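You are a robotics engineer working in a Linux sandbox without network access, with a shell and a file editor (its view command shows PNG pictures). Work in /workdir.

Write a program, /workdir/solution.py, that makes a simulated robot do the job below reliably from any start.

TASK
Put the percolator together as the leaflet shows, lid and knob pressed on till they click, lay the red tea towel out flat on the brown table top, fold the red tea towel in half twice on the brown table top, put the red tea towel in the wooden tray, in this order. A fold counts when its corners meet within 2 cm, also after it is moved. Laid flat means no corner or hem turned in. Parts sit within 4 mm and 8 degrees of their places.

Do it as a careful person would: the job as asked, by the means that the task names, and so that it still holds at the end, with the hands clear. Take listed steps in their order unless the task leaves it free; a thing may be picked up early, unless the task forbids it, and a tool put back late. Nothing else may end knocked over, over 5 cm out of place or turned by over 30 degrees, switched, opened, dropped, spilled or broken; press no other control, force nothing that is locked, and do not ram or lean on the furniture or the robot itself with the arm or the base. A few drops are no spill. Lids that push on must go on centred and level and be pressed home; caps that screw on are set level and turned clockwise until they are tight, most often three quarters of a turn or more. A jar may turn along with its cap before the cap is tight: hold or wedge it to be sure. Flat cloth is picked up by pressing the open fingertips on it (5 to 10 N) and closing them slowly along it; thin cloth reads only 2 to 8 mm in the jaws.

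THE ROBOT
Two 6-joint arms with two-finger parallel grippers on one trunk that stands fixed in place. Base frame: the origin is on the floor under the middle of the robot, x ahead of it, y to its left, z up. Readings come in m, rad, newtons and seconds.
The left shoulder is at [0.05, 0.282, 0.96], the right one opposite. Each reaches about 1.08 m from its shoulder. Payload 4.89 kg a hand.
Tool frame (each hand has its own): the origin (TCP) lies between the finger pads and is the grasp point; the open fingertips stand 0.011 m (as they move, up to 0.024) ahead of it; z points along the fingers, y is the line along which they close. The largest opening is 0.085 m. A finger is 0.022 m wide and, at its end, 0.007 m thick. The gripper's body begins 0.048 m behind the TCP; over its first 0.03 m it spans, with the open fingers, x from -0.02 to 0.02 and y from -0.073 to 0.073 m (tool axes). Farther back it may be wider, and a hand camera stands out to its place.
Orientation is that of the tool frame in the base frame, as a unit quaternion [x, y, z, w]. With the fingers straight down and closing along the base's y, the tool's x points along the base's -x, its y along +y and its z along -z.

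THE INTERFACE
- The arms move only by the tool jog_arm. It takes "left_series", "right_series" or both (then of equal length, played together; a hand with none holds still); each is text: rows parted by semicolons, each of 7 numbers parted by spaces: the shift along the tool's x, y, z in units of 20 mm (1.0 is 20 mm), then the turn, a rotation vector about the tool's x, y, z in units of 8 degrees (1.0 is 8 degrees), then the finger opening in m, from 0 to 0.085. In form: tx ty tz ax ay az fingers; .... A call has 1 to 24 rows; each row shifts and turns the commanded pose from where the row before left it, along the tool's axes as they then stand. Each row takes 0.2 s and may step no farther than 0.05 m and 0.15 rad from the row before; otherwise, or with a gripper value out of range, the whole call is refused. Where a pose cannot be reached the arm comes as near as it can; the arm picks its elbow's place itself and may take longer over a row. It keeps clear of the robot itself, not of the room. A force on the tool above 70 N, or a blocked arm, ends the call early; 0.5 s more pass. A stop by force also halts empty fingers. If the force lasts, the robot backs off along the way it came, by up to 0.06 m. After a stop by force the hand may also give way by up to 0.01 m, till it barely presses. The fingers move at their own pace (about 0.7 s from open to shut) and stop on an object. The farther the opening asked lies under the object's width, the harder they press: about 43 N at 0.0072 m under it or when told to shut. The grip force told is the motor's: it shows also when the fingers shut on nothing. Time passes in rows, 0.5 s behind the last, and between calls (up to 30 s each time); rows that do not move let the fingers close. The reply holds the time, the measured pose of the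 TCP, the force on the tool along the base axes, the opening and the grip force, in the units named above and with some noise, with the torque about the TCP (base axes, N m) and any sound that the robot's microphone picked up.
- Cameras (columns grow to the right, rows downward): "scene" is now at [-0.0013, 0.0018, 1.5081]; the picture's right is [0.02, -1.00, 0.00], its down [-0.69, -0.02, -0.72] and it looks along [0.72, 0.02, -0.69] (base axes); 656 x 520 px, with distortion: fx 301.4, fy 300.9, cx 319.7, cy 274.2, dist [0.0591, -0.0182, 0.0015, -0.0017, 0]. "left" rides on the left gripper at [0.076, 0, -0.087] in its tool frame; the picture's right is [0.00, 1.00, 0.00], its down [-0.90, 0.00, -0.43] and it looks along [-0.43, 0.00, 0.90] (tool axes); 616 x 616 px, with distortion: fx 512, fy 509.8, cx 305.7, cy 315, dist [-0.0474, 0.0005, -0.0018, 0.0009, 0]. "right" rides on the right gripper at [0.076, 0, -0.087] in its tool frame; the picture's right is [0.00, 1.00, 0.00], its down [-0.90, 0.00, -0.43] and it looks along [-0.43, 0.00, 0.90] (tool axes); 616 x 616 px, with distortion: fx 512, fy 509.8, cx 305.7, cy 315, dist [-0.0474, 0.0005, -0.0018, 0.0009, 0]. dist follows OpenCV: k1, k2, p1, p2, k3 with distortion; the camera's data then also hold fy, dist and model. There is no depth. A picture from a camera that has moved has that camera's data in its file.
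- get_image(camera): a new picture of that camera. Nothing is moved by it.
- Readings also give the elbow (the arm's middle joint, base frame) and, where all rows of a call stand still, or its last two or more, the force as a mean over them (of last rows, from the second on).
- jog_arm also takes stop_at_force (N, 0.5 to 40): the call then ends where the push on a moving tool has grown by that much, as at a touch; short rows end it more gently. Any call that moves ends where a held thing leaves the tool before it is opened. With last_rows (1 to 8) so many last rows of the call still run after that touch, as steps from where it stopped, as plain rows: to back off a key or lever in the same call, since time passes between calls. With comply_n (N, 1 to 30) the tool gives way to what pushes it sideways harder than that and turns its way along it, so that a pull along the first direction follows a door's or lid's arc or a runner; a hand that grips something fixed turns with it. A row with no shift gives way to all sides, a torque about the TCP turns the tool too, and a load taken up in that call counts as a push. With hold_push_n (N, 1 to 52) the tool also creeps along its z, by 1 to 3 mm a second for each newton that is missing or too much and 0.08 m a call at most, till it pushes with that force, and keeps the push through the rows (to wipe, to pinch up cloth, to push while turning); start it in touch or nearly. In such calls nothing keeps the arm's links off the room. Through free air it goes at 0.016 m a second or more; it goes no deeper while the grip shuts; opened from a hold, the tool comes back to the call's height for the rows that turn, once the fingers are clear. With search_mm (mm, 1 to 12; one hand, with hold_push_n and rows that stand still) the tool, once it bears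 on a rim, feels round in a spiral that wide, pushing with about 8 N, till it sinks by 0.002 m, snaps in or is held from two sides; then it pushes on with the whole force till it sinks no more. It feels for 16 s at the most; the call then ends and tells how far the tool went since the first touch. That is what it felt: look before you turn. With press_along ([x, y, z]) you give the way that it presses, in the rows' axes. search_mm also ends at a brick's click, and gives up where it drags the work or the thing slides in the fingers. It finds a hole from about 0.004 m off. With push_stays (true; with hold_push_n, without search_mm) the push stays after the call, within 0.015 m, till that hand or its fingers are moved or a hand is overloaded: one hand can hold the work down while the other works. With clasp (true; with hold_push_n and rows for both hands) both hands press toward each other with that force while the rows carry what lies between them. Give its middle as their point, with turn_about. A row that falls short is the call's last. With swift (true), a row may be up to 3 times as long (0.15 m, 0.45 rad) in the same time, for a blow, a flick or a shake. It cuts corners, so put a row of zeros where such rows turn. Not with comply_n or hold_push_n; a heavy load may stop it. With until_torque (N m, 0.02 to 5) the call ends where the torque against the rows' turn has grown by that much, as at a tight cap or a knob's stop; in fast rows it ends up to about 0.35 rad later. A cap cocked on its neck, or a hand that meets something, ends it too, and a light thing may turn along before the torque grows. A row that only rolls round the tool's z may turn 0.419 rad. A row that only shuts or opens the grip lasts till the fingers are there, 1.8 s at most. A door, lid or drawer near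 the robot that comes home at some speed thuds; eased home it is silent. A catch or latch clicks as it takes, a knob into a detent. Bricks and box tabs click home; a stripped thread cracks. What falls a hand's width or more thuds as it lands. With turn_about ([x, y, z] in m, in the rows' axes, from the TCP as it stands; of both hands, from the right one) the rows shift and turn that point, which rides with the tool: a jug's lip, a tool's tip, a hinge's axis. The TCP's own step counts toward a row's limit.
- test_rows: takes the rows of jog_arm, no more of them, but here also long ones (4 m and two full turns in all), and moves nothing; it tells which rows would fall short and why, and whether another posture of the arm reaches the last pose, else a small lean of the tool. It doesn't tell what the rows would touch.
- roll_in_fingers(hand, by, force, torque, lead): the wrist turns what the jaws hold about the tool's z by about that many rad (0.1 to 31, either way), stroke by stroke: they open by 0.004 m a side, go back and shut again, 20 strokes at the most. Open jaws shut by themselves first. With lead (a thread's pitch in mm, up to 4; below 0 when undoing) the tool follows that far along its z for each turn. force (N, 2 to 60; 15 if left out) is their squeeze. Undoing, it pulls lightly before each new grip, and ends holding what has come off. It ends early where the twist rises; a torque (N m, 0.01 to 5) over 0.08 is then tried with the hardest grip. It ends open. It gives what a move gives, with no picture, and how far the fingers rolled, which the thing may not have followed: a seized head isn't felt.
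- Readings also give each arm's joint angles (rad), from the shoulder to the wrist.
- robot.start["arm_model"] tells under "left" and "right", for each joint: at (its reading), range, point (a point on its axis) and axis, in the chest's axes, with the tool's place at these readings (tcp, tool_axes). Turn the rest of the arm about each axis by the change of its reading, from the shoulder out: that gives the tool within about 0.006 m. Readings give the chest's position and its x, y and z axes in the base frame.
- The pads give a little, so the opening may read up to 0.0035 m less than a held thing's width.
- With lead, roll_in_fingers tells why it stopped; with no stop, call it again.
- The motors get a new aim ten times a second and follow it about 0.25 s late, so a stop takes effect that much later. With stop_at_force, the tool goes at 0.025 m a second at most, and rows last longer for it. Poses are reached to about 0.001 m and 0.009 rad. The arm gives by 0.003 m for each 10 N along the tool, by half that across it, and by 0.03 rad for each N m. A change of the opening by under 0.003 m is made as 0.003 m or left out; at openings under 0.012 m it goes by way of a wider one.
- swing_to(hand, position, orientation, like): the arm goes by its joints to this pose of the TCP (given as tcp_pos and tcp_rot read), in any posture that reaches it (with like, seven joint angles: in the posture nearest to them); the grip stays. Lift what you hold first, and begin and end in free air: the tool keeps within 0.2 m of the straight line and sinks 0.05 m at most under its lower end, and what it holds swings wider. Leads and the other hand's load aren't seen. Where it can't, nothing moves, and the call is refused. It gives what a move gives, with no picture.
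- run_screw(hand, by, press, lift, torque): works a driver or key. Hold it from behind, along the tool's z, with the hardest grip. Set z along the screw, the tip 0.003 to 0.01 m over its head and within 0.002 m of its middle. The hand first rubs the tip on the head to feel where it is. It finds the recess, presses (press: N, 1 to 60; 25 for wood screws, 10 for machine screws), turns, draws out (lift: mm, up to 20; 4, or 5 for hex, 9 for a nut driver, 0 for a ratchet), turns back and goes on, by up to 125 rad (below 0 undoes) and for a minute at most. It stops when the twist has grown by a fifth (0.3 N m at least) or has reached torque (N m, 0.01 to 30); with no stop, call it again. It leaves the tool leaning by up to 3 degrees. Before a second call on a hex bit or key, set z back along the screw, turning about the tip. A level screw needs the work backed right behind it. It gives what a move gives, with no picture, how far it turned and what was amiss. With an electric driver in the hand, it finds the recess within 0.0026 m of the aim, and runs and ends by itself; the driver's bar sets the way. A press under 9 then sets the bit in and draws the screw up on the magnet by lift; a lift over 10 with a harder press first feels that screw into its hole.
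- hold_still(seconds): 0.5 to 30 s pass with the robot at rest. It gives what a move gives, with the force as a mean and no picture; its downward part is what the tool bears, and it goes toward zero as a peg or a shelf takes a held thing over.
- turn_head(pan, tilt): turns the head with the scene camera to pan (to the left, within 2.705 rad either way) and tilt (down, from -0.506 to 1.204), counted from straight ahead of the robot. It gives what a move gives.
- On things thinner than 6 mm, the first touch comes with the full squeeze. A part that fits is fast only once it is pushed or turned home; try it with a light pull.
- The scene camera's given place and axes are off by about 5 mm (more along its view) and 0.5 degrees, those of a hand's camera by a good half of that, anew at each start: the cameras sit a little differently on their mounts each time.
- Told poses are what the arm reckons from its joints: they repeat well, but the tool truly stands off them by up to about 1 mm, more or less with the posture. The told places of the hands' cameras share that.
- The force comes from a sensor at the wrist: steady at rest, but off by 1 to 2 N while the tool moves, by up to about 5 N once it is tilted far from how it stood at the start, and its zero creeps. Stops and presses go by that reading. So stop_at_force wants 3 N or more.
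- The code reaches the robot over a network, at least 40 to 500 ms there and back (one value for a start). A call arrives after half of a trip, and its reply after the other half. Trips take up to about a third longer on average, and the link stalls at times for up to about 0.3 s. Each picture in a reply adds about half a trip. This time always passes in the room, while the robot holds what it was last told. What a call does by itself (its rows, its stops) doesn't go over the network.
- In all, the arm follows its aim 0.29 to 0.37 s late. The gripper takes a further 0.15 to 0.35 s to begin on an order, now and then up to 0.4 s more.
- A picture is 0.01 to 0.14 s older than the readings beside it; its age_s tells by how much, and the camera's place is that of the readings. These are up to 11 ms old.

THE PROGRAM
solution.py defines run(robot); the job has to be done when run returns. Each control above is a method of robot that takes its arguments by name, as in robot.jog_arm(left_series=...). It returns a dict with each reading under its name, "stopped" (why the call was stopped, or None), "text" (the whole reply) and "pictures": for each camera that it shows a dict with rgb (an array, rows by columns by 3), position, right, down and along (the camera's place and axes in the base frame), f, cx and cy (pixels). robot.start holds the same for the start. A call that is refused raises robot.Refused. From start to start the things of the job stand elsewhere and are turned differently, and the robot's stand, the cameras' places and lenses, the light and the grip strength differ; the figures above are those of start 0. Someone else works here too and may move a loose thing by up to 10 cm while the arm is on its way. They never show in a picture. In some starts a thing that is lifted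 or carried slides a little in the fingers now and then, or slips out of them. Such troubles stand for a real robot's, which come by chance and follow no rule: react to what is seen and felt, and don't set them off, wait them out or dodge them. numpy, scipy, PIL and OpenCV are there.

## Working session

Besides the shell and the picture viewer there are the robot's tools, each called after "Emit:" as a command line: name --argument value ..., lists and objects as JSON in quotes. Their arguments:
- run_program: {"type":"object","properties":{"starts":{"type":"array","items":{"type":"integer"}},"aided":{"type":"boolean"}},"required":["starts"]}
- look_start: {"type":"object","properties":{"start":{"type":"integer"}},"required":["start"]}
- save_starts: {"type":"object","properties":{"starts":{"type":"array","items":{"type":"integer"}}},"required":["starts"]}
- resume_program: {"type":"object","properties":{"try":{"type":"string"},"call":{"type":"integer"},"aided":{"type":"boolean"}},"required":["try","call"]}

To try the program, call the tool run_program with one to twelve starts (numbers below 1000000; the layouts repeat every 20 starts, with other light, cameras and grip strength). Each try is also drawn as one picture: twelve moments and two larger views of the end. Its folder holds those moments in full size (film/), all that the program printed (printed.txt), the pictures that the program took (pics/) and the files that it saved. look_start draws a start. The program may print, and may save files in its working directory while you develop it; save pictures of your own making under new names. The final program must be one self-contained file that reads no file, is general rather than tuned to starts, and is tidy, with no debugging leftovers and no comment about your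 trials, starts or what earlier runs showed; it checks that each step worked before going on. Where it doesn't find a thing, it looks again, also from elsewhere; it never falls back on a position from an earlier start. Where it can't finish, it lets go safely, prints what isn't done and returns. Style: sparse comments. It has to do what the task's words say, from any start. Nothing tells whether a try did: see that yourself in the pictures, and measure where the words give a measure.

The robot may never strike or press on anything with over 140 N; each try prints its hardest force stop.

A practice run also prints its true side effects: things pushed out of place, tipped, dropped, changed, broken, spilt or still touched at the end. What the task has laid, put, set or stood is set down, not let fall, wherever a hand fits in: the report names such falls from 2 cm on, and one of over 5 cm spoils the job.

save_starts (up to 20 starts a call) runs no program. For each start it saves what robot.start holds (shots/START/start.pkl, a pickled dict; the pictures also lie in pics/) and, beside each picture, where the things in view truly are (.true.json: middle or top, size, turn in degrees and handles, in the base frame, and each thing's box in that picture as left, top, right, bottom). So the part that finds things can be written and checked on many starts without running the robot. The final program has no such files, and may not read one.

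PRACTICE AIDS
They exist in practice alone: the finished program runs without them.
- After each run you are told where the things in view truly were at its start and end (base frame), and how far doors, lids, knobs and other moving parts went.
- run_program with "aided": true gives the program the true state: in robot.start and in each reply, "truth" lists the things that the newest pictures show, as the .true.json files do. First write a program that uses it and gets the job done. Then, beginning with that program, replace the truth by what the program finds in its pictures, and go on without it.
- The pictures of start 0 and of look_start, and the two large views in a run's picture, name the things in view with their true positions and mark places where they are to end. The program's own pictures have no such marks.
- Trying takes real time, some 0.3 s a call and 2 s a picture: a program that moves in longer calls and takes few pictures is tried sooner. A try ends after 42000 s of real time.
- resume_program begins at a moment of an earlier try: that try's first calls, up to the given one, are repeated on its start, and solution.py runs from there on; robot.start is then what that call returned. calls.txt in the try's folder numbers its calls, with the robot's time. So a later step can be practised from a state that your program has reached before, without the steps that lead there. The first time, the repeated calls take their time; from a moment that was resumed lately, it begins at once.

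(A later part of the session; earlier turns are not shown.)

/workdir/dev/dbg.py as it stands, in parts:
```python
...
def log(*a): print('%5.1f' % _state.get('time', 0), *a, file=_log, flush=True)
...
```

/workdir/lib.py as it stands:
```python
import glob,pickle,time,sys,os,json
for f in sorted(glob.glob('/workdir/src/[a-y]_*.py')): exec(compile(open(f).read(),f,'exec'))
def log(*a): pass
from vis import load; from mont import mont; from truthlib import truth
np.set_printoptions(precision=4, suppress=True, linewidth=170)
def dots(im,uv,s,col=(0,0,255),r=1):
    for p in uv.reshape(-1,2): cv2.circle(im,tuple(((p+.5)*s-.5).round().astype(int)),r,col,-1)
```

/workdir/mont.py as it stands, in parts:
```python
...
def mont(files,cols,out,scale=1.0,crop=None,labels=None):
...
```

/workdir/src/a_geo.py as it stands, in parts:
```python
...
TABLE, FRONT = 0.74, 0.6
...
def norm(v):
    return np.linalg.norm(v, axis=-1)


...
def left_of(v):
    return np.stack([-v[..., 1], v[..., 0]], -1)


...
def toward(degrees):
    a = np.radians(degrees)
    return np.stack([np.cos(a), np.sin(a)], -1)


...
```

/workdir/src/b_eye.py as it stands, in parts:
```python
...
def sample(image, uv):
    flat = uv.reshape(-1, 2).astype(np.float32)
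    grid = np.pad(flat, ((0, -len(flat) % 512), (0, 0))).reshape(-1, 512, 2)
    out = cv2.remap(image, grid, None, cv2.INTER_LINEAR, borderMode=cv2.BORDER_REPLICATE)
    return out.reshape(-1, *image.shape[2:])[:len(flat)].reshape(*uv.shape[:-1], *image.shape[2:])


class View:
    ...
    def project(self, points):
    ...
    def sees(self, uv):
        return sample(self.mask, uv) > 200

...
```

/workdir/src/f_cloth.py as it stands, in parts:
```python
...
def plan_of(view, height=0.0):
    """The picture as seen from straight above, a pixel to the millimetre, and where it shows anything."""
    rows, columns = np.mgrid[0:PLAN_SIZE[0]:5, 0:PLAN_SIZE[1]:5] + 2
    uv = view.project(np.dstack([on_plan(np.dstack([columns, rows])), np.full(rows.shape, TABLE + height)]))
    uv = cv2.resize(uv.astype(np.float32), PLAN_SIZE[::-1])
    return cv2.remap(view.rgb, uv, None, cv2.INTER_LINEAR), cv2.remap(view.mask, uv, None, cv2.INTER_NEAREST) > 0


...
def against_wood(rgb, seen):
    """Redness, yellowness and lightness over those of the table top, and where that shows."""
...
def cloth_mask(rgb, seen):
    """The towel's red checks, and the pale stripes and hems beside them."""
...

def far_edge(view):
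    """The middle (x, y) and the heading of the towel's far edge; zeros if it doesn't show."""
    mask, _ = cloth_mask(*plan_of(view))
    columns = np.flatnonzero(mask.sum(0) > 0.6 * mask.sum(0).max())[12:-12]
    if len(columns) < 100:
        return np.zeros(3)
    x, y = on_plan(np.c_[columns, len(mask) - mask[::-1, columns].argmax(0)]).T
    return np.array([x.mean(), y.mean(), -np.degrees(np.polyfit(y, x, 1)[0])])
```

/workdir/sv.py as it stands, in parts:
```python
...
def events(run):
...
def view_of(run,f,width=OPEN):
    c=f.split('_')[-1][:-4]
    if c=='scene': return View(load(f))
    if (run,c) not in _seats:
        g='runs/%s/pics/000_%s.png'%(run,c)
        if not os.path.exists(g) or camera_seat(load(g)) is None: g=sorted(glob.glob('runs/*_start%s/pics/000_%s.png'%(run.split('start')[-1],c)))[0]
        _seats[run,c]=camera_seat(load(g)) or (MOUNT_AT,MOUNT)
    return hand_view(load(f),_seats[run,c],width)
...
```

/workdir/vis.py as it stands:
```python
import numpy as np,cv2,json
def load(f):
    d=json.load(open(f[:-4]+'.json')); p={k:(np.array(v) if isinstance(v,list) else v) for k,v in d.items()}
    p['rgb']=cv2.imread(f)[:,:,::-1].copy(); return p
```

```bash
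cd /workdir && cat sv.py | head -70; cat dev/dbg.py; cat dev/r2.py; python3 t25.py 042
```

```text
# sv.py RUN [t0 t1] [all]: plan views of every survey and the scene pictures, with true corners (numbers) and found tips
exec(open('lib.py').read())
import re
def events(run):
    run='runs/'+run
    fs=[f for f in sorted(glob.glob(run+'/pics/*.png'),key=lambda f:int(os.path.basename(f).split('_')[0])) if not os.path.basename(f).startswith('000')]
    out=[];recent=[]
    for l in open(run+'/log.txt'):
        if l[5:].startswith('   pic '): recent.append(fs.pop(0)); continue
        m=re.match(r'\s*([\d.]+) (\S+)',l)
        if not m: continue
        k=re.search(r"'own_corners': (\[\[.*?\]\])",l)
        out.append(dict(t=float(m.group(1)),what=m.group(2),pics=recent,K=k and np.array(eval(k.group(1))),line=l)); recent=[]
    return out
_seats={}
def view_of(run,f,width=OPEN):
    c=f.split('_')[-1][:-4]
    if c=='scene': return View(load(f))
    if (run,c) not in _seats:
        g='runs/%s/pics/000_%s.png'%(run,c)
        if not os.path.exists(g) or camera_seat(load(g)) is None: g=sorted(glob.glob('runs/*_start%s/pics/000_%s.png'%(run.split('start')[-1],c)))[0]
        _seats[run,c]=camera_seat(load(g)) or (MOUNT_AT,MOUNT)
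    return hand_view(load(f),_seats[run,c],width)
def plan_pic(views,K=None,sight=None):
    im=np.zeros(PLAN_SIZE+(3,),np.uint8)
    for v in views:
        rgb,sh=plan_of(v); im[sh]=rgb[sh]
    im=np.ascontiguousarray(im[::-1,::-1,::-1])
    px=lambda p:(int(PLAN_SIZE[1]-1-(p[1]-PLAN_AT[1])*1000),int(PLAN_SIZE[0]-1-(p[0]-PLAN_AT[0])*1000))
    if sight:
        cv2.drawContours(im,[contour(np.ascontiguousarray(sight.mask[::-1,::-1]))],0,(255,255,0),1)
        for t in sight.tips:
            if t.score>-0.7: cv2.circle(im,px(t.at),7,(0,255,0) if t.score>-0.1 else (0,160,255),2); cv2.putText(im,'%.1f'%t.score,tuple(np.add(px(t.at),(-15,25))),0,0.6,(0,255,0),2)
    if K is not None:
        for i,k in enumerate(K): cv2.circle(im,px(k),3,(255,0,0),-1); cv2.putText(im,str(i),tuple(np.add(px(k),(6,-6))),0,0.8,(255,80,0),2)
    return im[120:,480:1100]
if __name__=='__main__':
    run=sys.argv[1]; t0,t1=(float(sys.argv[2]),float(sys.argv[3])) if len(sys.argv)>3 else (0,1e9); ims=[];labels=[]
    for e in events(run):
        if not t0<=e['t']<=t1 or not e['pics']: continue
        if e['what']=='sight':
            fs=e['pics'][-2:]; fs=fs if len({f.split('_')[-1] for f in fs})==len(fs) else fs[-1:]
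            vs=[view_of(run,f) for f in fs if 'scene' not in f]; ims.append(plan_pic(vs,e['K'],see_towel(vs))); labels.append('%.0f sight'%e['t'])
        elif e['what'] in('hung','covered'):
            ims.append(cv2.resize(cv2.imread(e['pics'][-1])[40:340,130:518],(620,480))); labels.append('%.0f %s'%(e['t'],e['what']))
        elif len(sys.argv)>4:
            for f in e['pics']: ims.append(cv2.resize(cv2.imread(f),(620,620))[70:550]); labels.append('%.0f %s %s'%(e['t'],e['what'],f.split('_')[-1][0]))
    cols=5 if len(ims)>12 else 4 if len(ims)>6 else 3
    mont(ims,cols,'v/a.png',1600/cols/620,labels=labels)


np.set_printoptions(precision=4, suppress=True, linewidth=200)
_log = open('log.txt', 'w')
_state = {}
def log(*a): print('%5.1f' % _state.get('time', 0), *a, file=_log, flush=True)
_N={'pot':'percolator pot','pump stem':'pump stem','basket':'grounds basket','spreader disc':'spreader disc','lid':'percolator lid','knob':'lid knob'}
def TRUTH(s):
    t=_state.get('truth',{}).get(_N.get(getattr(s,'name',None),s))
    return t and {k:t[k] for k in(('own_corners','lies_open','top_z') if 'own_corners' in t else ('centre','tilt','foot_top_z')) if k in t}
CAP=9e9
class Cap(Exception): pass
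class Spy:
    def __init__(s, robot): s._r=robot; s.start=robot.start; s.Refused=robot.Refused; s.n=0
    def __getattr__(s, k):
        f=getattr(s._r,k)
        def g(**kw):
            if _state.get('time',0)>CAP: raise Cap()
            r=f(**kw); s.n+=1
            if 'time' in r: _state['time']=r['time']
            for t in r.get('truth') or []: _state.setdefault('truth',{})[t['name']]=t
            if k=='get_image': log('  pic',s.n,kw['camera'])
            else:
                ex=[l[:160] for l in r['text'].split('\n') if l and not l.startswith(('left_','right_','time','chest','head','left joints','right joints'))]
                if ex: log('  !!',s.n,ex)
            return r
        return g
def SHOT(what, hands):
    for h in hands: h.look()
    log(what, [(h.pos, round(h.width * 1000, 1), h.force.round(0)) for h in hands], TRUTH("red tea towel"), MEET())
def SCENE(what, hands):
    hands=list(hands); hands[0].rig.scene()
    log(what, [(h.pos, round(h.width * 1000, 1)) for h in hands], TRUTH("red tea towel"), MEET())
def MEET():
    t=TRUTH("red tea towel")
    if not t: return ''
    k=np.array(t['own_corners']); d=norm(k[:,None]-k)[np.triu_indices(4,1)]
    return 'MEET %s'%np.sort(d*1000).round().astype(int) if d.min()<0.04 else ''
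def SPANS(sight):
    near, far = midline(sight.mask); line = unit(far - near); side = left_of(line); mid = (near + far) / 2
    w = [2 * span_at(sight.mask, p, line, a)[1] for p, a in ((near, 0.025), (mid, 0), (far, -0.025))]
    d = [2 * span_at(sight.mask, mid, side, a)[1] for a in (w[1] / 2 - 0.028, 0, 0.028 - w[1] / 2)]
    return 'W', np.round(np.array(w) * 1000), 'D', np.round(np.array(d) * 1000)
_run=run
def run(robot):
    try: _run(Spy(robot))
    except Cap: print('CAP')
125 D=37 | rel ( -5  -4 z 8) (-15  -7 z13) | swiv ( -6  -4 z 8) (-17  -6 z13) | tray ( -8  -5 z12) (-20  -6 z17) max 25
126 D=37 | rel (-14  -2 z11) (-22  -4 z22) | swiv (-14   0 z11) (-25  -1 z23) | tray (-17   0 z15) (-23  -2 z18) max 26
127 D=22 | rel (  8 -10 z 5) (  0  -9 z18) | swiv (  6 -10 z 5) ( -3  -8 z19) | tray (  6 -15 z11) ( -2 -15 z21) max 20
128 D=38 | rel ( -2 -13 z 4) ( -7 -15 z10) | swiv ( -1 -13 z 4) ( -9 -13 z10) | tray ( -2 -15 z11) (-10 -14 z13) max 21
129 D=27 | rel (  0 -14 z 9) ( -7 -12 z11) | swiv (  0 -13 z 8) ( -9 -11 z10) | tray (  0 -17 z13) ( -8 -15 z14) max 21
130 D=39 | rel ( 56 -60 z 3) ( 49 -62 z 6) | swiv ( 71 -39 z 3) ( 65 -42 z 6)
131 D=31 | rel ( -3  -3 z 5) (-16  -5 z17) | swiv ( -4  -2 z 4) (-18  -3 z16) | tray ( -5  -7 z12) (-22  -8 z22) max 30
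132 D=29 | rel (  5  -8 z 5) (-14  -7 z11) | swiv (  5  -9 z 5) (-15  -6 z12) | tray (  0  -8 z11) (-23  -1 z17) max 26
133 D=23 | rel (  1  -7 z 7) ( -9 -12 z 6) | swiv (  0  -5 z 8) (-11 -10 z 6) | tray ( -1  -8 z12) (-13 -14 z11) max 21
134 D=39 | rel (  0 -15 z 5) (-11 -10 z 6) | swiv ( -1 -15 z 5) (-12  -9 z 6) | tray ( -2 -19 z 9) (-13 -16 z10) max 21
135 D=36 | rel (-16  -2 z 7) (-16  -6 z 8) | swiv (-18   0 z 6) (-18  -4 z 8) | tray (-21  -2 z11) (-23  -7 z12) max 27
```

```bash
cd /workdir && cat > t30.py <<'EOF'
exec(open('sv.py').read().split("if __name__")[0])
ims=[];labels=[]
for d in sorted(glob.glob('runs/%s_start*'%sys.argv[1]))[int(sys.argv[2]):int(sys.argv[3])]:
    run=d[5:]; ev=events(run)
    for i,e in enumerate(ev):
        if e['what']!='turned': continue
        dn=ev[i+1]; K=dn['K']
        for f,side in zip(dn['pics'],(1,-1)):
            v=view_of(run,f,0.003); im=v.rgb.copy()
            for p in v.project(K): cv2.circle(im,tuple(int(x) for x in p),4,(0,255,0),1)
            ims.append(im); labels.append(run[-3:]+'lr'[side<0])
mont(ims,4,'v/a.png',0.7,labels=labels)
EOF
python3 t30.py 042 0 7
```

```text
(no output)
```

View /workdir/v/a.png

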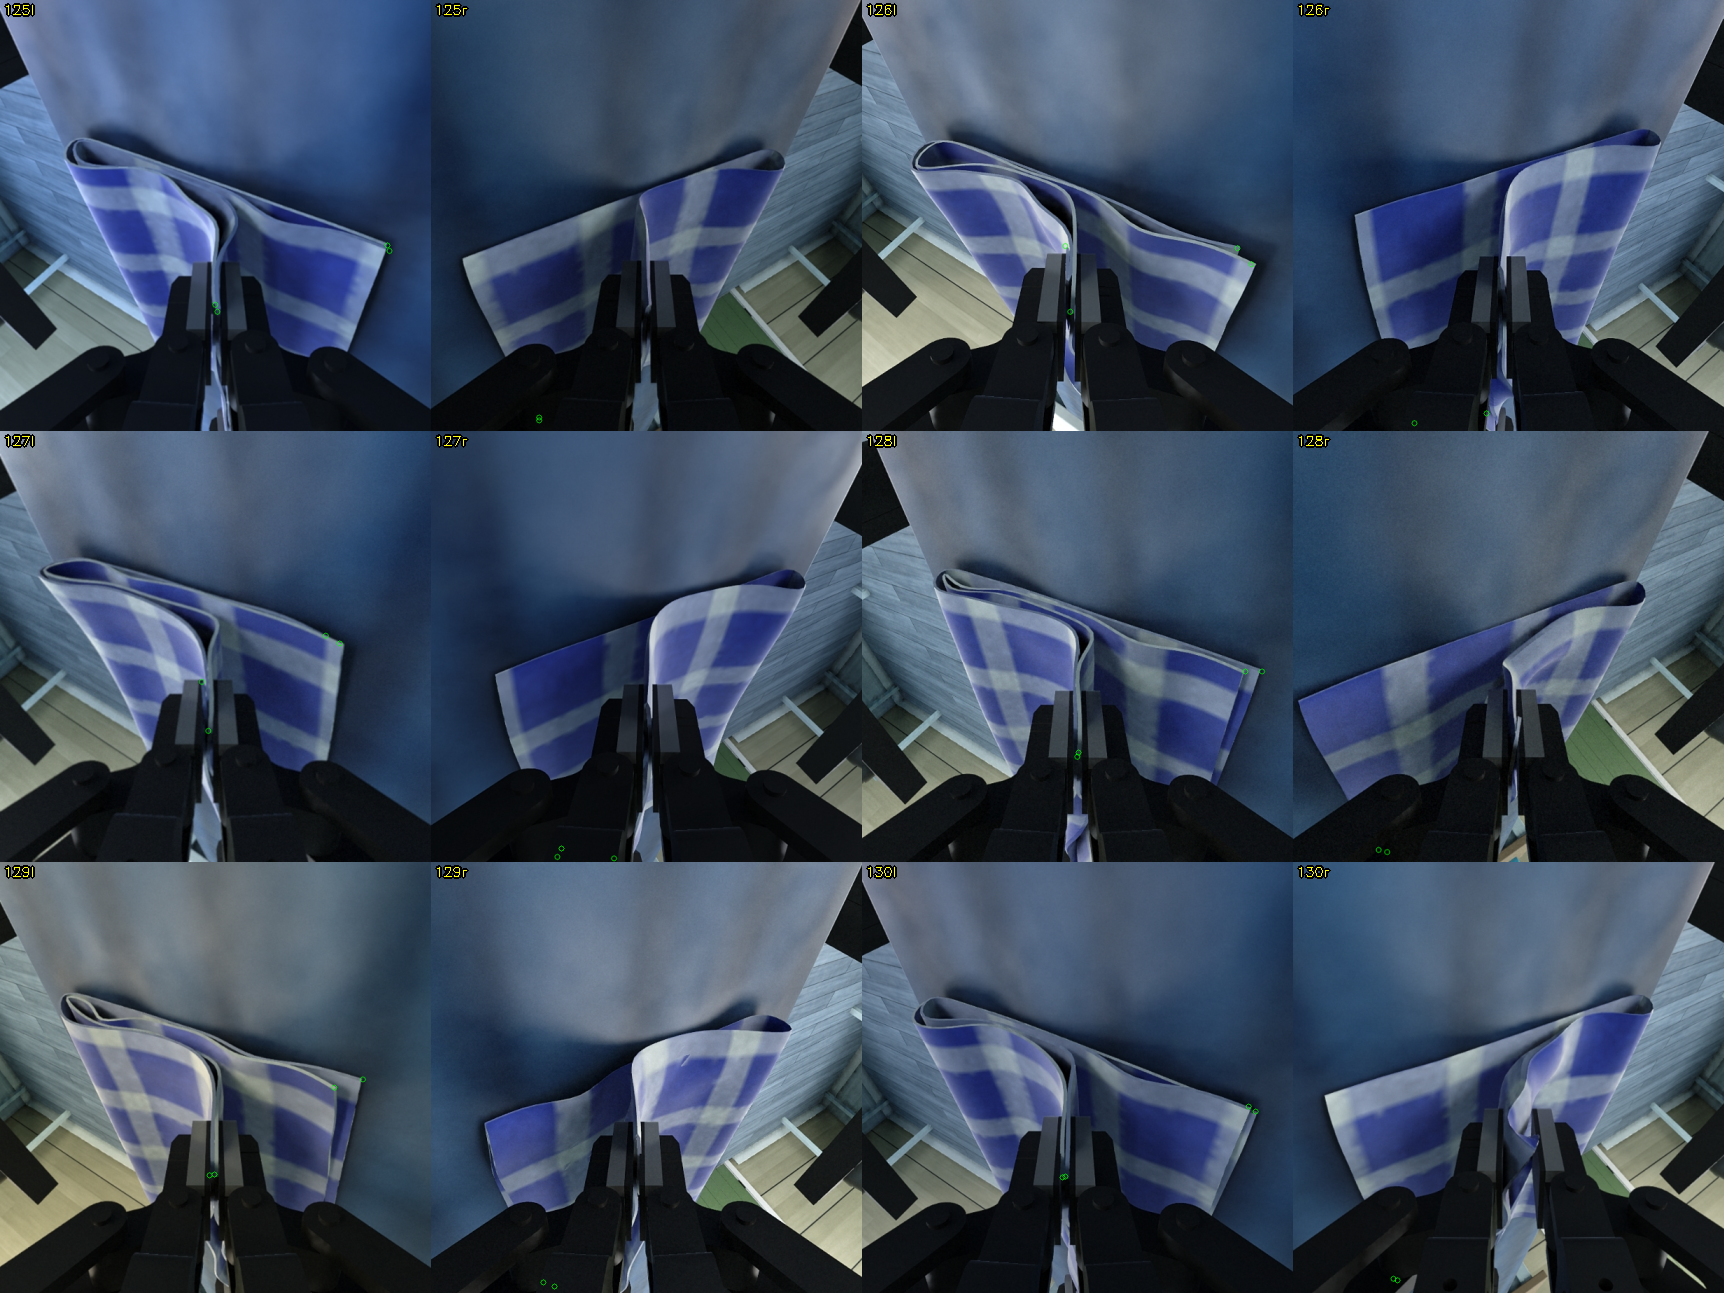

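```bash
cd /workdir && cat > t31.py <<'EOF'
exec(open('sv.py').read().split("if __name__")[0])
ims=[];labels=[]
for d in sorted(glob.glob('runs/%s_start*'%sys.argv[1]))[1:4]:
    run=d[5:]; ev=events(run)
    for i,e in enumerate(ev):
        if e['what']!='turned': continue
        dn=ev[i+1]; K=dn['K']
        for f,side in zip(dn['pics'],(1,-1)):
            v=view_of(run,f,0.003); rgb,seen=plan_of(v,0.003)
            red,yellow,light,wood=against_wood(rgb,seen); m,_=cloth_mask(rgb,seen)
            print(run,seen.sum(),wood.sum(),m.sum(),((red>0.2)&seen).sum(),((yellow-0.3*red<-0.15)&seen).sum())
            im=rgb[...,::-1].copy(); im[~seen]=0; w=im.copy(); w[wood]=(0,255,0); w[m]=(255,0,0)
            ims+= [np.ascontiguousarray(x[:300,250:900][::-1,::-1]) for x in (im,w)]; labels+=[run[-3:]]*2
mont(ims,4,'v/a.png',0.7,labels=labels)
EOF
python3 t31.py 042; cat lib.py
```

```text
042_start125 29117 19875 0 7125 0
042_start125 34895 24081 0 8979 1188
042_start126 31951 22471 0 7469 9
042_start126 29526 16566 0 9737 0
042_start127 33716 24595 0 7301 97
042_start127 30605 20310 0 9137 40
import glob,pickle,time,sys,os,json
for f in sorted(glob.glob('/workdir/src/[a-y]_*.py')): exec(compile(open(f).read(),f,'exec'))
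def log(*a): pass
from vis import load; from mont import mont; from truthlib import truth
np.set_printoptions(precision=4, suppress=True, linewidth=170)
def dots(im,uv,s,col=(0,0,255),r=1):
    for p in uv.reshape(-1,2): cv2.circle(im,tuple(((p+.5)*s-.5).round().astype(int)),r,col,-1)
```

```bash
cd /workdir && cat > t32.py <<'EOF'
# per run: corners (bottom-layer near = B, top-layer near = T, far b,t) through the stages of fold 2 and stow
import sys,re,ast,numpy as np,glob
np.set_printoptions(suppress=True,linewidth=220,precision=0)
for d in sorted(glob.glob('runs/%s_start*'%sys.argv[1])):
    ev=[]
    for l in open(d+'/log.txt'):
        m=re.search(r"'own_corners': (\[\[.*?\]\])",l)
        if m: ev.append((float(l.split()[0]),l.split()[1],np.array(ast.literal_eval(m.group(1)))*1000-[0,0,740],l))
    for i,e in enumerate(ev):
        if e[1]!='turned': continue
        j=max(k for k in range(i) if ev[k][1]=='folded?'); c=ev[j][2]
        o=np.argsort(c[:,0]); near=o[:2][np.argsort(c[o[:2],2])]; far=o[2:][np.argsort(c[o[2:],2])]
        print(d[-3:],'flat: T-B',c[near[1]]-c[near[0]],'t-b',c[far[1]]-c[far[0]])
        for x in ev[j+1:i+4]:
            c=x[2]
            if x[1] in('round','gripped','drawn','turned','opened') or x is ev[i+3]: print('     %-8s B'%x[1],c[near[0]],'T',c[near[1]],'T-B',c[near[1]]-c[near[0]],'b',c[far[0]],'t',c[far[1]], re.findall(r'\]\), ([\d.]+)',x[3]))
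EOF
python3 t32.py 042
```

```text
125 flat: T-B [4. 0. 4.] t-b [1. 1. 2.]
     round    B [582.  78. -25.] T [579.  81. -17.] T-B [-3.  3.  8.] b [845.  83.   1.] t [846.  83.   3.] ['85.1', '85.1']
     gripped  B [575.  80.  12.] T [567.  83.  15.] T-B [-8.  3.  3.] b [843.  80.   1.] t [844.  80.   3.] ['2.6', '9.9']
     drawn    B [499.  80.  25.] T [493.  84.  30.] T-B [-6.  4.  5.] b [765.  80.   1.] t [766.  80.   3.] []
     turned   B [729.  75.  42.] T [732.  78.  44.] T-B [3. 3. 2.] b [765.  80.   1.] t [766.  80.   3.] ['2.6', '2.6']
     opened   B [734.  67.  43.] T [746.  71.  43.] T-B [12.  4.  0.] b [765.  80.   1.] t [766.  80.   3.] ['16.5', '15.5']
     sight    B [750.  73.  13.] T [760.  76.   8.] T-B [10.  3. -5.] b [765.  80.   1.] t [766.  80.   3.] []
126 flat: T-B [4. 1. 2.] t-b [5. 2. 5.]
     round    B [590.  76. -31.] T [572.  76. -10.] T-B [-18.   0.  21.] b [840.  84.   1.] t [846.  86.   6.] ['85.1', '85.1']
     gripped  B [593.  74.   5.] T [567.  74.  14.] T-B [-26.   0.   9.] b [836.  86.   1.] t [842.  89.   5.] ['3.2', '2.9']
     drawn    B [515.  74.  14.] T [491.  74.  28.] T-B [-24.   0.  14.] b [756.  89.   1.] t [761.  91.   6.] []
     turned   B [709.  84.  23.] T [724.  86.  42.] T-B [15.  2. 19.] b [756.  89.   1.] t [761.  91.   6.] ['3.2', '2.9']
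     opened   B [708.  81.  20.] T [732.  82.  40.] T-B [24.  1. 20.] b [756.  89.   1.] t [762.  91.   4.] ['16.4', '16.0']
     sight    B [737.  86.  22.] T [745.  88.  11.] T-B [  8.   2. -11.] b [756.  89.   1.] t [762.  91.   7.] []
127 flat: T-B [ 4. -1.  2.] t-b [3. 3. 2.]
     round    B [581.  80. -25.] T [575.  79. -14.] T-B [-6. -1. 11.] b [843.  80.   4.] t [846.  83.   6.] ['84.9', '85.1']
     gripped  B [581.  81.   4.] T [567.  78.  19.] T-B [-14.  -3.  15.] b [839.  83.   3.] t [842.  86.   5.] ['10.8', '2.8']
     drawn    B [502.  80.  15.] T [492.  78.  32.] T-B [-10.  -2.  17.] b [758.  84.   4.] t [761.  87.   6.] []
     turned   B [721.  80.  30.] T [732.  79.  43.] T-B [11. -1. 13.] b [749.  89.   3.] t [754.  91.   6.] ['3.2', '2.8']
     opened   B [723.  77.  30.] T [743.  78.  36.] T-B [20.  1.  6.] b [749.  89.   3.] t [754.  91.   5.] ['15.6', '16.3']
     sight    B [751.  81.  18.] T [760.  80.   5.] T-B [  9.  -1. -13.] b [749.  89.   1.] t [754.  91.   3.] []
128 flat: T-B [ 0. -3.  2.] t-b [-4.  2.  2.]
     round    B [578.  82. -21.] T [576.  80. -16.] T-B [-2. -2.  5.] b [846.  82.   1.] t [842.  83.   4.] ['85.3', '85.3']
     gripped  B [567.  76.  12.] T [564.  77.  14.] T-B [-3.  1.  2.] b [841.  74.   1.] t [837.  75.   5.] ['2.5', '3.2']
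     drawn    B [493.  76.  27.] T [491.  78.  30.] T-B [-2.  2.  3.] b [764.  67.   1.] t [760.  69.   5.] []
     turned   B [728.  59.  48.] T [728.  60.  47.] T-B [ 0.  1. -1.] b [764.  67.   1.] t [760.  69.   5.] ['2.5', '2.7']
     opened   B [734.  55.  45.] T [741.  56.  42.] T-B [ 7.  1. -3.] b [764.  67.   1.] t [760.  68.   5.] ['16.0', '16.0']
     sight    B [755.  53.  10.] T [760.  55.   4.] T-B [ 5.  2. -6.] b [764.  67.   1.] t [760.  69.   3.] []
129 flat: T-B [-2. -1.  6.] t-b [-5.  0.  4.]
     round    B [576.  77. -18.] T [574.  76. -18.] T-B [-2. -1.  0.] b [845.  83.   1.] t [840.  84.   6.] ['85.1', '85.1']
     gripped  B [571.  76.  13.] T [567.  76.  15.] T-B [-4.  0.  2.] b [846.  83.   1.] t [841.  84.   6.] ['2.4', '2.4']
     drawn    B [495.  77.  27.] T [492.  77.  30.] T-B [-3.  0.  3.] b [766.  88.   1.] t [761.  88.   6.] []
     turned   B [739.  74.  44.] T [740.  74.  43.] T-B [ 1.  0. -1.] b [767.  88.   1.] t [761.  88.   8.] ['2.4', '2.4']
     opened   B [743.  69.  41.] T [747.  66.  43.] T-B [ 4. -3.  2.] b [766.  88.   1.] t [761.  89.   6.] ['16.4', '16.4']
     sight    B [757.  76.  11.] T [765.  74.   9.] T-B [ 8. -2. -2.] b [767.  88.   1.] t [762.  88.   5.] []
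130 flat: T-B [ 0. -2.  2.] t-b [-2.  3.  1.]
     round    B [579.  80. -23.] T [578.  79. -20.] T-B [-1. -1.  3.] b [846.  80.   1.] t [844.  83.   3.] ['84.7', '85.1']
     gripped  B [570.  77.  12.] T [565.  77.  14.] T-B [-5.  0.  2.] b [841.  75.   1.] t [839.  78.   3.] ['2.4', '10.5']
     drawn    B [495.  77.  26.] T [492.  77.  29.] T-B [-3.  0.  3.] b [765.  70.   1.] t [763.  73.   3.] []
     turned   B [727.  67.  44.] T [728.  68.  45.] T-B [1. 1. 1.] b [765.  70.   1.] t [763.  73.   3.] ['2.4', '10.5']
     opened   B [732.  64.  40.] T [740.  65.  40.] T-B [8. 1. 0.] b [765.  70.   1.] t [763.  73.   3.] ['15.7', '16.1']
     sight    B [813.   8.   6.] T [820.  10.   3.] T-B [ 7.  2. -3.] b [764.  69.   1.] t [763.  71.   3.] []
131 flat: T-B [-6.  0.  4.] t-b [ 7. -7.  0.]
     round    B [585.  78. -17.] T [574.  80. -13.] T-B [-11.   2.   4.] b [842.  85.   1.] t [849.  77.   1.] ['85.3', '85.3']
     gripped  B [578.  79.  10.] T [566.  78.  15.] T-B [-12.  -1.   5.] b [841.  86.   1.] t [848.  78.   1.] ['3.2', '2.9']
     drawn    B [500.  79.  22.] T [490.  79.  28.] T-B [-10.   0.   6.] b [759.  89.   1.] t [767.  82.   1.] []
     turned   B [729.  82.  38.] T [734.  82.  44.] T-B [5. 0. 6.] b [759.  89.   1.] t [767.  81.   1.] ['2.9', '2.9']
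     opened   B [733.  74.  40.] T [747.  77.  40.] T-B [14.  3.  0.] b [758.  89.   1.] t [766.  82.   1.] ['15.9', '15.9']
     sight    B [746.  80.  17.] T [759.  82.   5.] T-B [ 13.   2. -12.] b [759.  89.   1.] t [766.  82.   1.] []
132 flat: T-B [4. 0. 1.] t-b [ 1. -1.  5.]
     round    B [589.  79. -32.] T [572.  80. -13.] T-B [-17.   1.  19.] b [841.  89.   1.] t [842.  89.   6.] ['85.1', '85.1']
     gripped  B [585.  78.   7.] T [568.  81.  14.] T-B [-17.   3.   7.] b [841.  90.   1.] t [841.  90.   7.] ['3.6', '2.5']
     drawn    B [506.  77.  17.] T [491.  80.  27.] T-B [-15.   3.  10.] b [761.  86.   1.] t [761.  85.   7.] []
     turned   B [723.  76.  31.] T [734.  77.  45.] T-B [11.  1. 14.] b [760.  86.   1.] t [760.  85.   7.] ['2.9', '2.5']
     opened   B [723.  77.  29.] T [746.  74.  41.] T-B [23. -3. 12.] b [760.  86.   1.] t [761.  85.   7.] ['15.6', '15.6']
     sight    B [746.  78.  11.] T [766.  77.   5.] T-B [20. -1. -6.] b [760.  86.   1.] t [761.  85.   6.] []
133 flat: T-B [3. 2. 3.] t-b [3. 6. 1.]
     round    B [584.  75. -30.] T [570.  77.  -9.] T-B [-14.   2.  21.] b [842.  81.   1.] t [845.  87.   2.] ['85.1', '85.1']
     gripped  B [581.  73.   7.] T [570.  76.  12.] T-B [-11.   3.   5.] b [839.  76.   1.] t [842.  82.   2.] ['3.2', '10.2']
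     drawn    B [503.  72.  20.] T [493.  76.  27.] T-B [-10.   4.   7.] b [762.  64.   1.] t [766.  70.   2.] []
     turned   B [731.  59.  34.] T [737.  62.  40.] T-B [6. 3. 6.] b [758.  66.   1.] t [761.  72.   3.] ['2.9', '3.5']
     opened   B [741.  53.  36.] T [746.  54.  43.] T-B [5. 1. 7.] b [758.  66.   1.] t [761.  72.   3.] ['16.3', '16.3']
     sight    B [751.  57.   6.] T [761.  62.   7.] T-B [10.  5.  1.] b [758.  66.   1.] t [762.  72.   3.] []
134 flat: T-B [-2.  3.  3.] t-b [0. 4. 3.]
     round    B [576.  75. -21.] T [575.  78. -19.] T-B [-1.  3.  2.] b [841.  82.   6.] t [842.  86.   8.] ['84.8', '85.3']
     gripped  B [568.  71.  12.] T [560.  69.  15.] T-B [-8. -2.  3.] b [836.  78.   6.] t [835.  82.   8.] ['2.3', '4.0']
     drawn    B [493.  71.  27.] T [487.  70.  32.] T-B [-6. -1.  5.] b [758.  76.   7.] t [756.  81.   8.] []
     turned   B [720.  70.  45.] T [723.  68.  48.] T-B [ 3. -2.  3.] b [758.  76.   6.] t [756.  81.   8.] ['2.3', '3.6']
     opened   B [730.  65.  41.] T [735.  62.  45.] T-B [ 5. -3.  4.] b [758.  76.   6.] t [756.  81.   8.] ['15.5', '16.4']
     sight    B [746.  69.   6.] T [757.  64.   5.] T-B [11. -5. -1.] b [758.  77.   6.] t [756.  81.   7.] []
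135 flat: T-B [5. 4. 1.] t-b [6. 4. 1.]
     round    B [584.  76. -27.] T [574.  80.  -8.] T-B [-10.   4.  19.] b [842.  82.   1.] t [847.  85.   2.] ['85.3', '84.7']
     gripped  B [566.  75.   9.] T [569.  80.  14.] T-B [3. 5. 5.] b [838.  80.   1.] t [843.  83.   2.] ['11.2', '11.2']
     drawn    B [488.  75.  23.] T [493.  81.  27.] T-B [5. 6. 4.] b [759.  79.   1.] t [763.  83.   2.] []
     turned   B [724.  74.  43.] T [724.  78.  40.] T-B [ 0.  4. -3.] b [757.  80.   1.] t [761.  83.   2.] ['3.1', '10.5']
     opened   B [734.  69.  39.] T [732.  74.  38.] T-B [-2.  5. -1.] b [758.  80.   1.] t [762.  83.   2.] ['16.0', '16.3']
     sight    B [744.  75.   8.] T [744.  79.   7.] T-B [ 0.  4. -1.] b [758.  79.   1.] t [762.  83.   3.] []
```

```bash
cd /workdir && cp -r src src_old13 && python3 - <<'EOF'
s=open('src/f_cloth.py').read()
i=s.index('def far_edge(view):')
s=s[:i]+'''def edge_near(view, place, out):
    """How far out from this place the towel's edge lies, as the first sharp step that is met from outside; None if there is none."""
    steps = np.arange(0.04, -0.03, -0.0005)
    lines = place + steps[:, None] * out + np.linspace(-0.005, 0.005, 9)[:, None, None] * left_of(out)
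    uv = view.project(np.dstack([lines, np.full(lines.shape[:2], TABLE + 0.003)]))
    tone = sample(view.tone, uv)
    sharp = (norm(tone[:, 2:] - tone[:, :-2]) > 1) & view.sees(uv[:, 2:]) & view.sees(uv[:, :-2])
    found = steps[2:][sharp.argmax(1)][sharp.any(1)]
    return np.median(found) if len(found) > 5 else None


def corner_near(view, guess, ahead, aside):
    """The towel's corner that points ahead and aside, as a close view shows it near the guess; else the guess."""
    corner = guess
    for out, other, inset in ((ahead, aside, 0.022), (aside, ahead, 0.012), (ahead, aside, 0.012)):
        step = edge_near(view, corner - inset * other, out)
        if step is None:
            return guess
        corner = corner + step * out
    return corner
'''
open('src/f_cloth.py','w').write(s)
EOF
cat > t28.py <<'EOF'
exec(open('sv.py').read().split("if __name__")[0])
rng=np.random.default_rng(0)
for d in sorted(glob.glob('runs/%s_start*'%sys.argv[1])):
    run=d[5:]; ev=events(run)
    for i,e in enumerate(ev):
        if e['what']!='turned': continue
        dn=ev[i+1]; K=dn['K']; lo=K[np.argsort(K[:,2])[:2]]; k=lo[:,:2].mean(0); out=[]
        for f,side in zip(dn['pics'],(1,-1)):
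            v=view_of(run,f,0.003); exp=k-np.array([0,0.207*(side<0)])
            g=exp+rng.uniform(-0.016,0.016,(30,2))
            r=np.array([corner_near(v,x,toward(a),side*left_of(toward(a))) for x,a in zip(g,rng.uniform(-3,3,30))])
            fail=(r==g).all(1); r=(r[~fail]-exp)*1000; m=np.median(r,0)
            out.append('%s fail %d off %d'%(m.round(1),fail.sum(),(norm(r-m)>3).sum()))
        print(run[-3:],((lo[0]-lo[1])*1000).round(),out)
EOF
python3 t28.py 042
```

```text
125 [-1.  0. -2.] ['[1.1 3.8] fail 0 off 0', '[-1.6 -1.4] fail 0 off 0']
126 [-5. -2. -5.] ['[7.2 1.7] fail 0 off 0', '[ 9.7 -2.8] fail 0 off 0']
127 [-5. -2. -3.] ['[6.8 2.5] fail 0 off 0', '[10.6 -1.7] fail 0 off 0']
128 [ 4. -2. -4.] ['[2.1 3.1] fail 0 off 0', '[-13.2  -1.6] fail 1 off 0']
129 [ 6.  0. -7.] ['[4.3 2.2] fail 0 off 0', '[ 5.8 -1.9] fail 0 off 0']
130 [ 2. -3. -2.] ['[1.9 4.2] fail 0 off 0', '[-8.8 -2.9] fail 0 off 0']
131 [ 8. -8.  0.] ['[4.7 7.2] fail 0 off 0', '[6.  0.2] fail 0 off 0']
132 [ 0.  1. -6.] ['[3.5 2.4] fail 0 off 0', '[ 3.1 -1.9] fail 0 off 0']
133 [-3. -6. -2.] ['[4.6 6.2] fail 0 off 0', '[-3.4 14.1] fail 6 off 0']
134 [ 2. -5. -1.] ['[3.4 2.9] fail 0 off 0', '[ 2.4 -3. ] fail 0 off 0']
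135 [-4. -3. -1.] ['[4.  4.3] fail 0 off 0', '[ 4.6 -2. ] fail 0 off 0']
```

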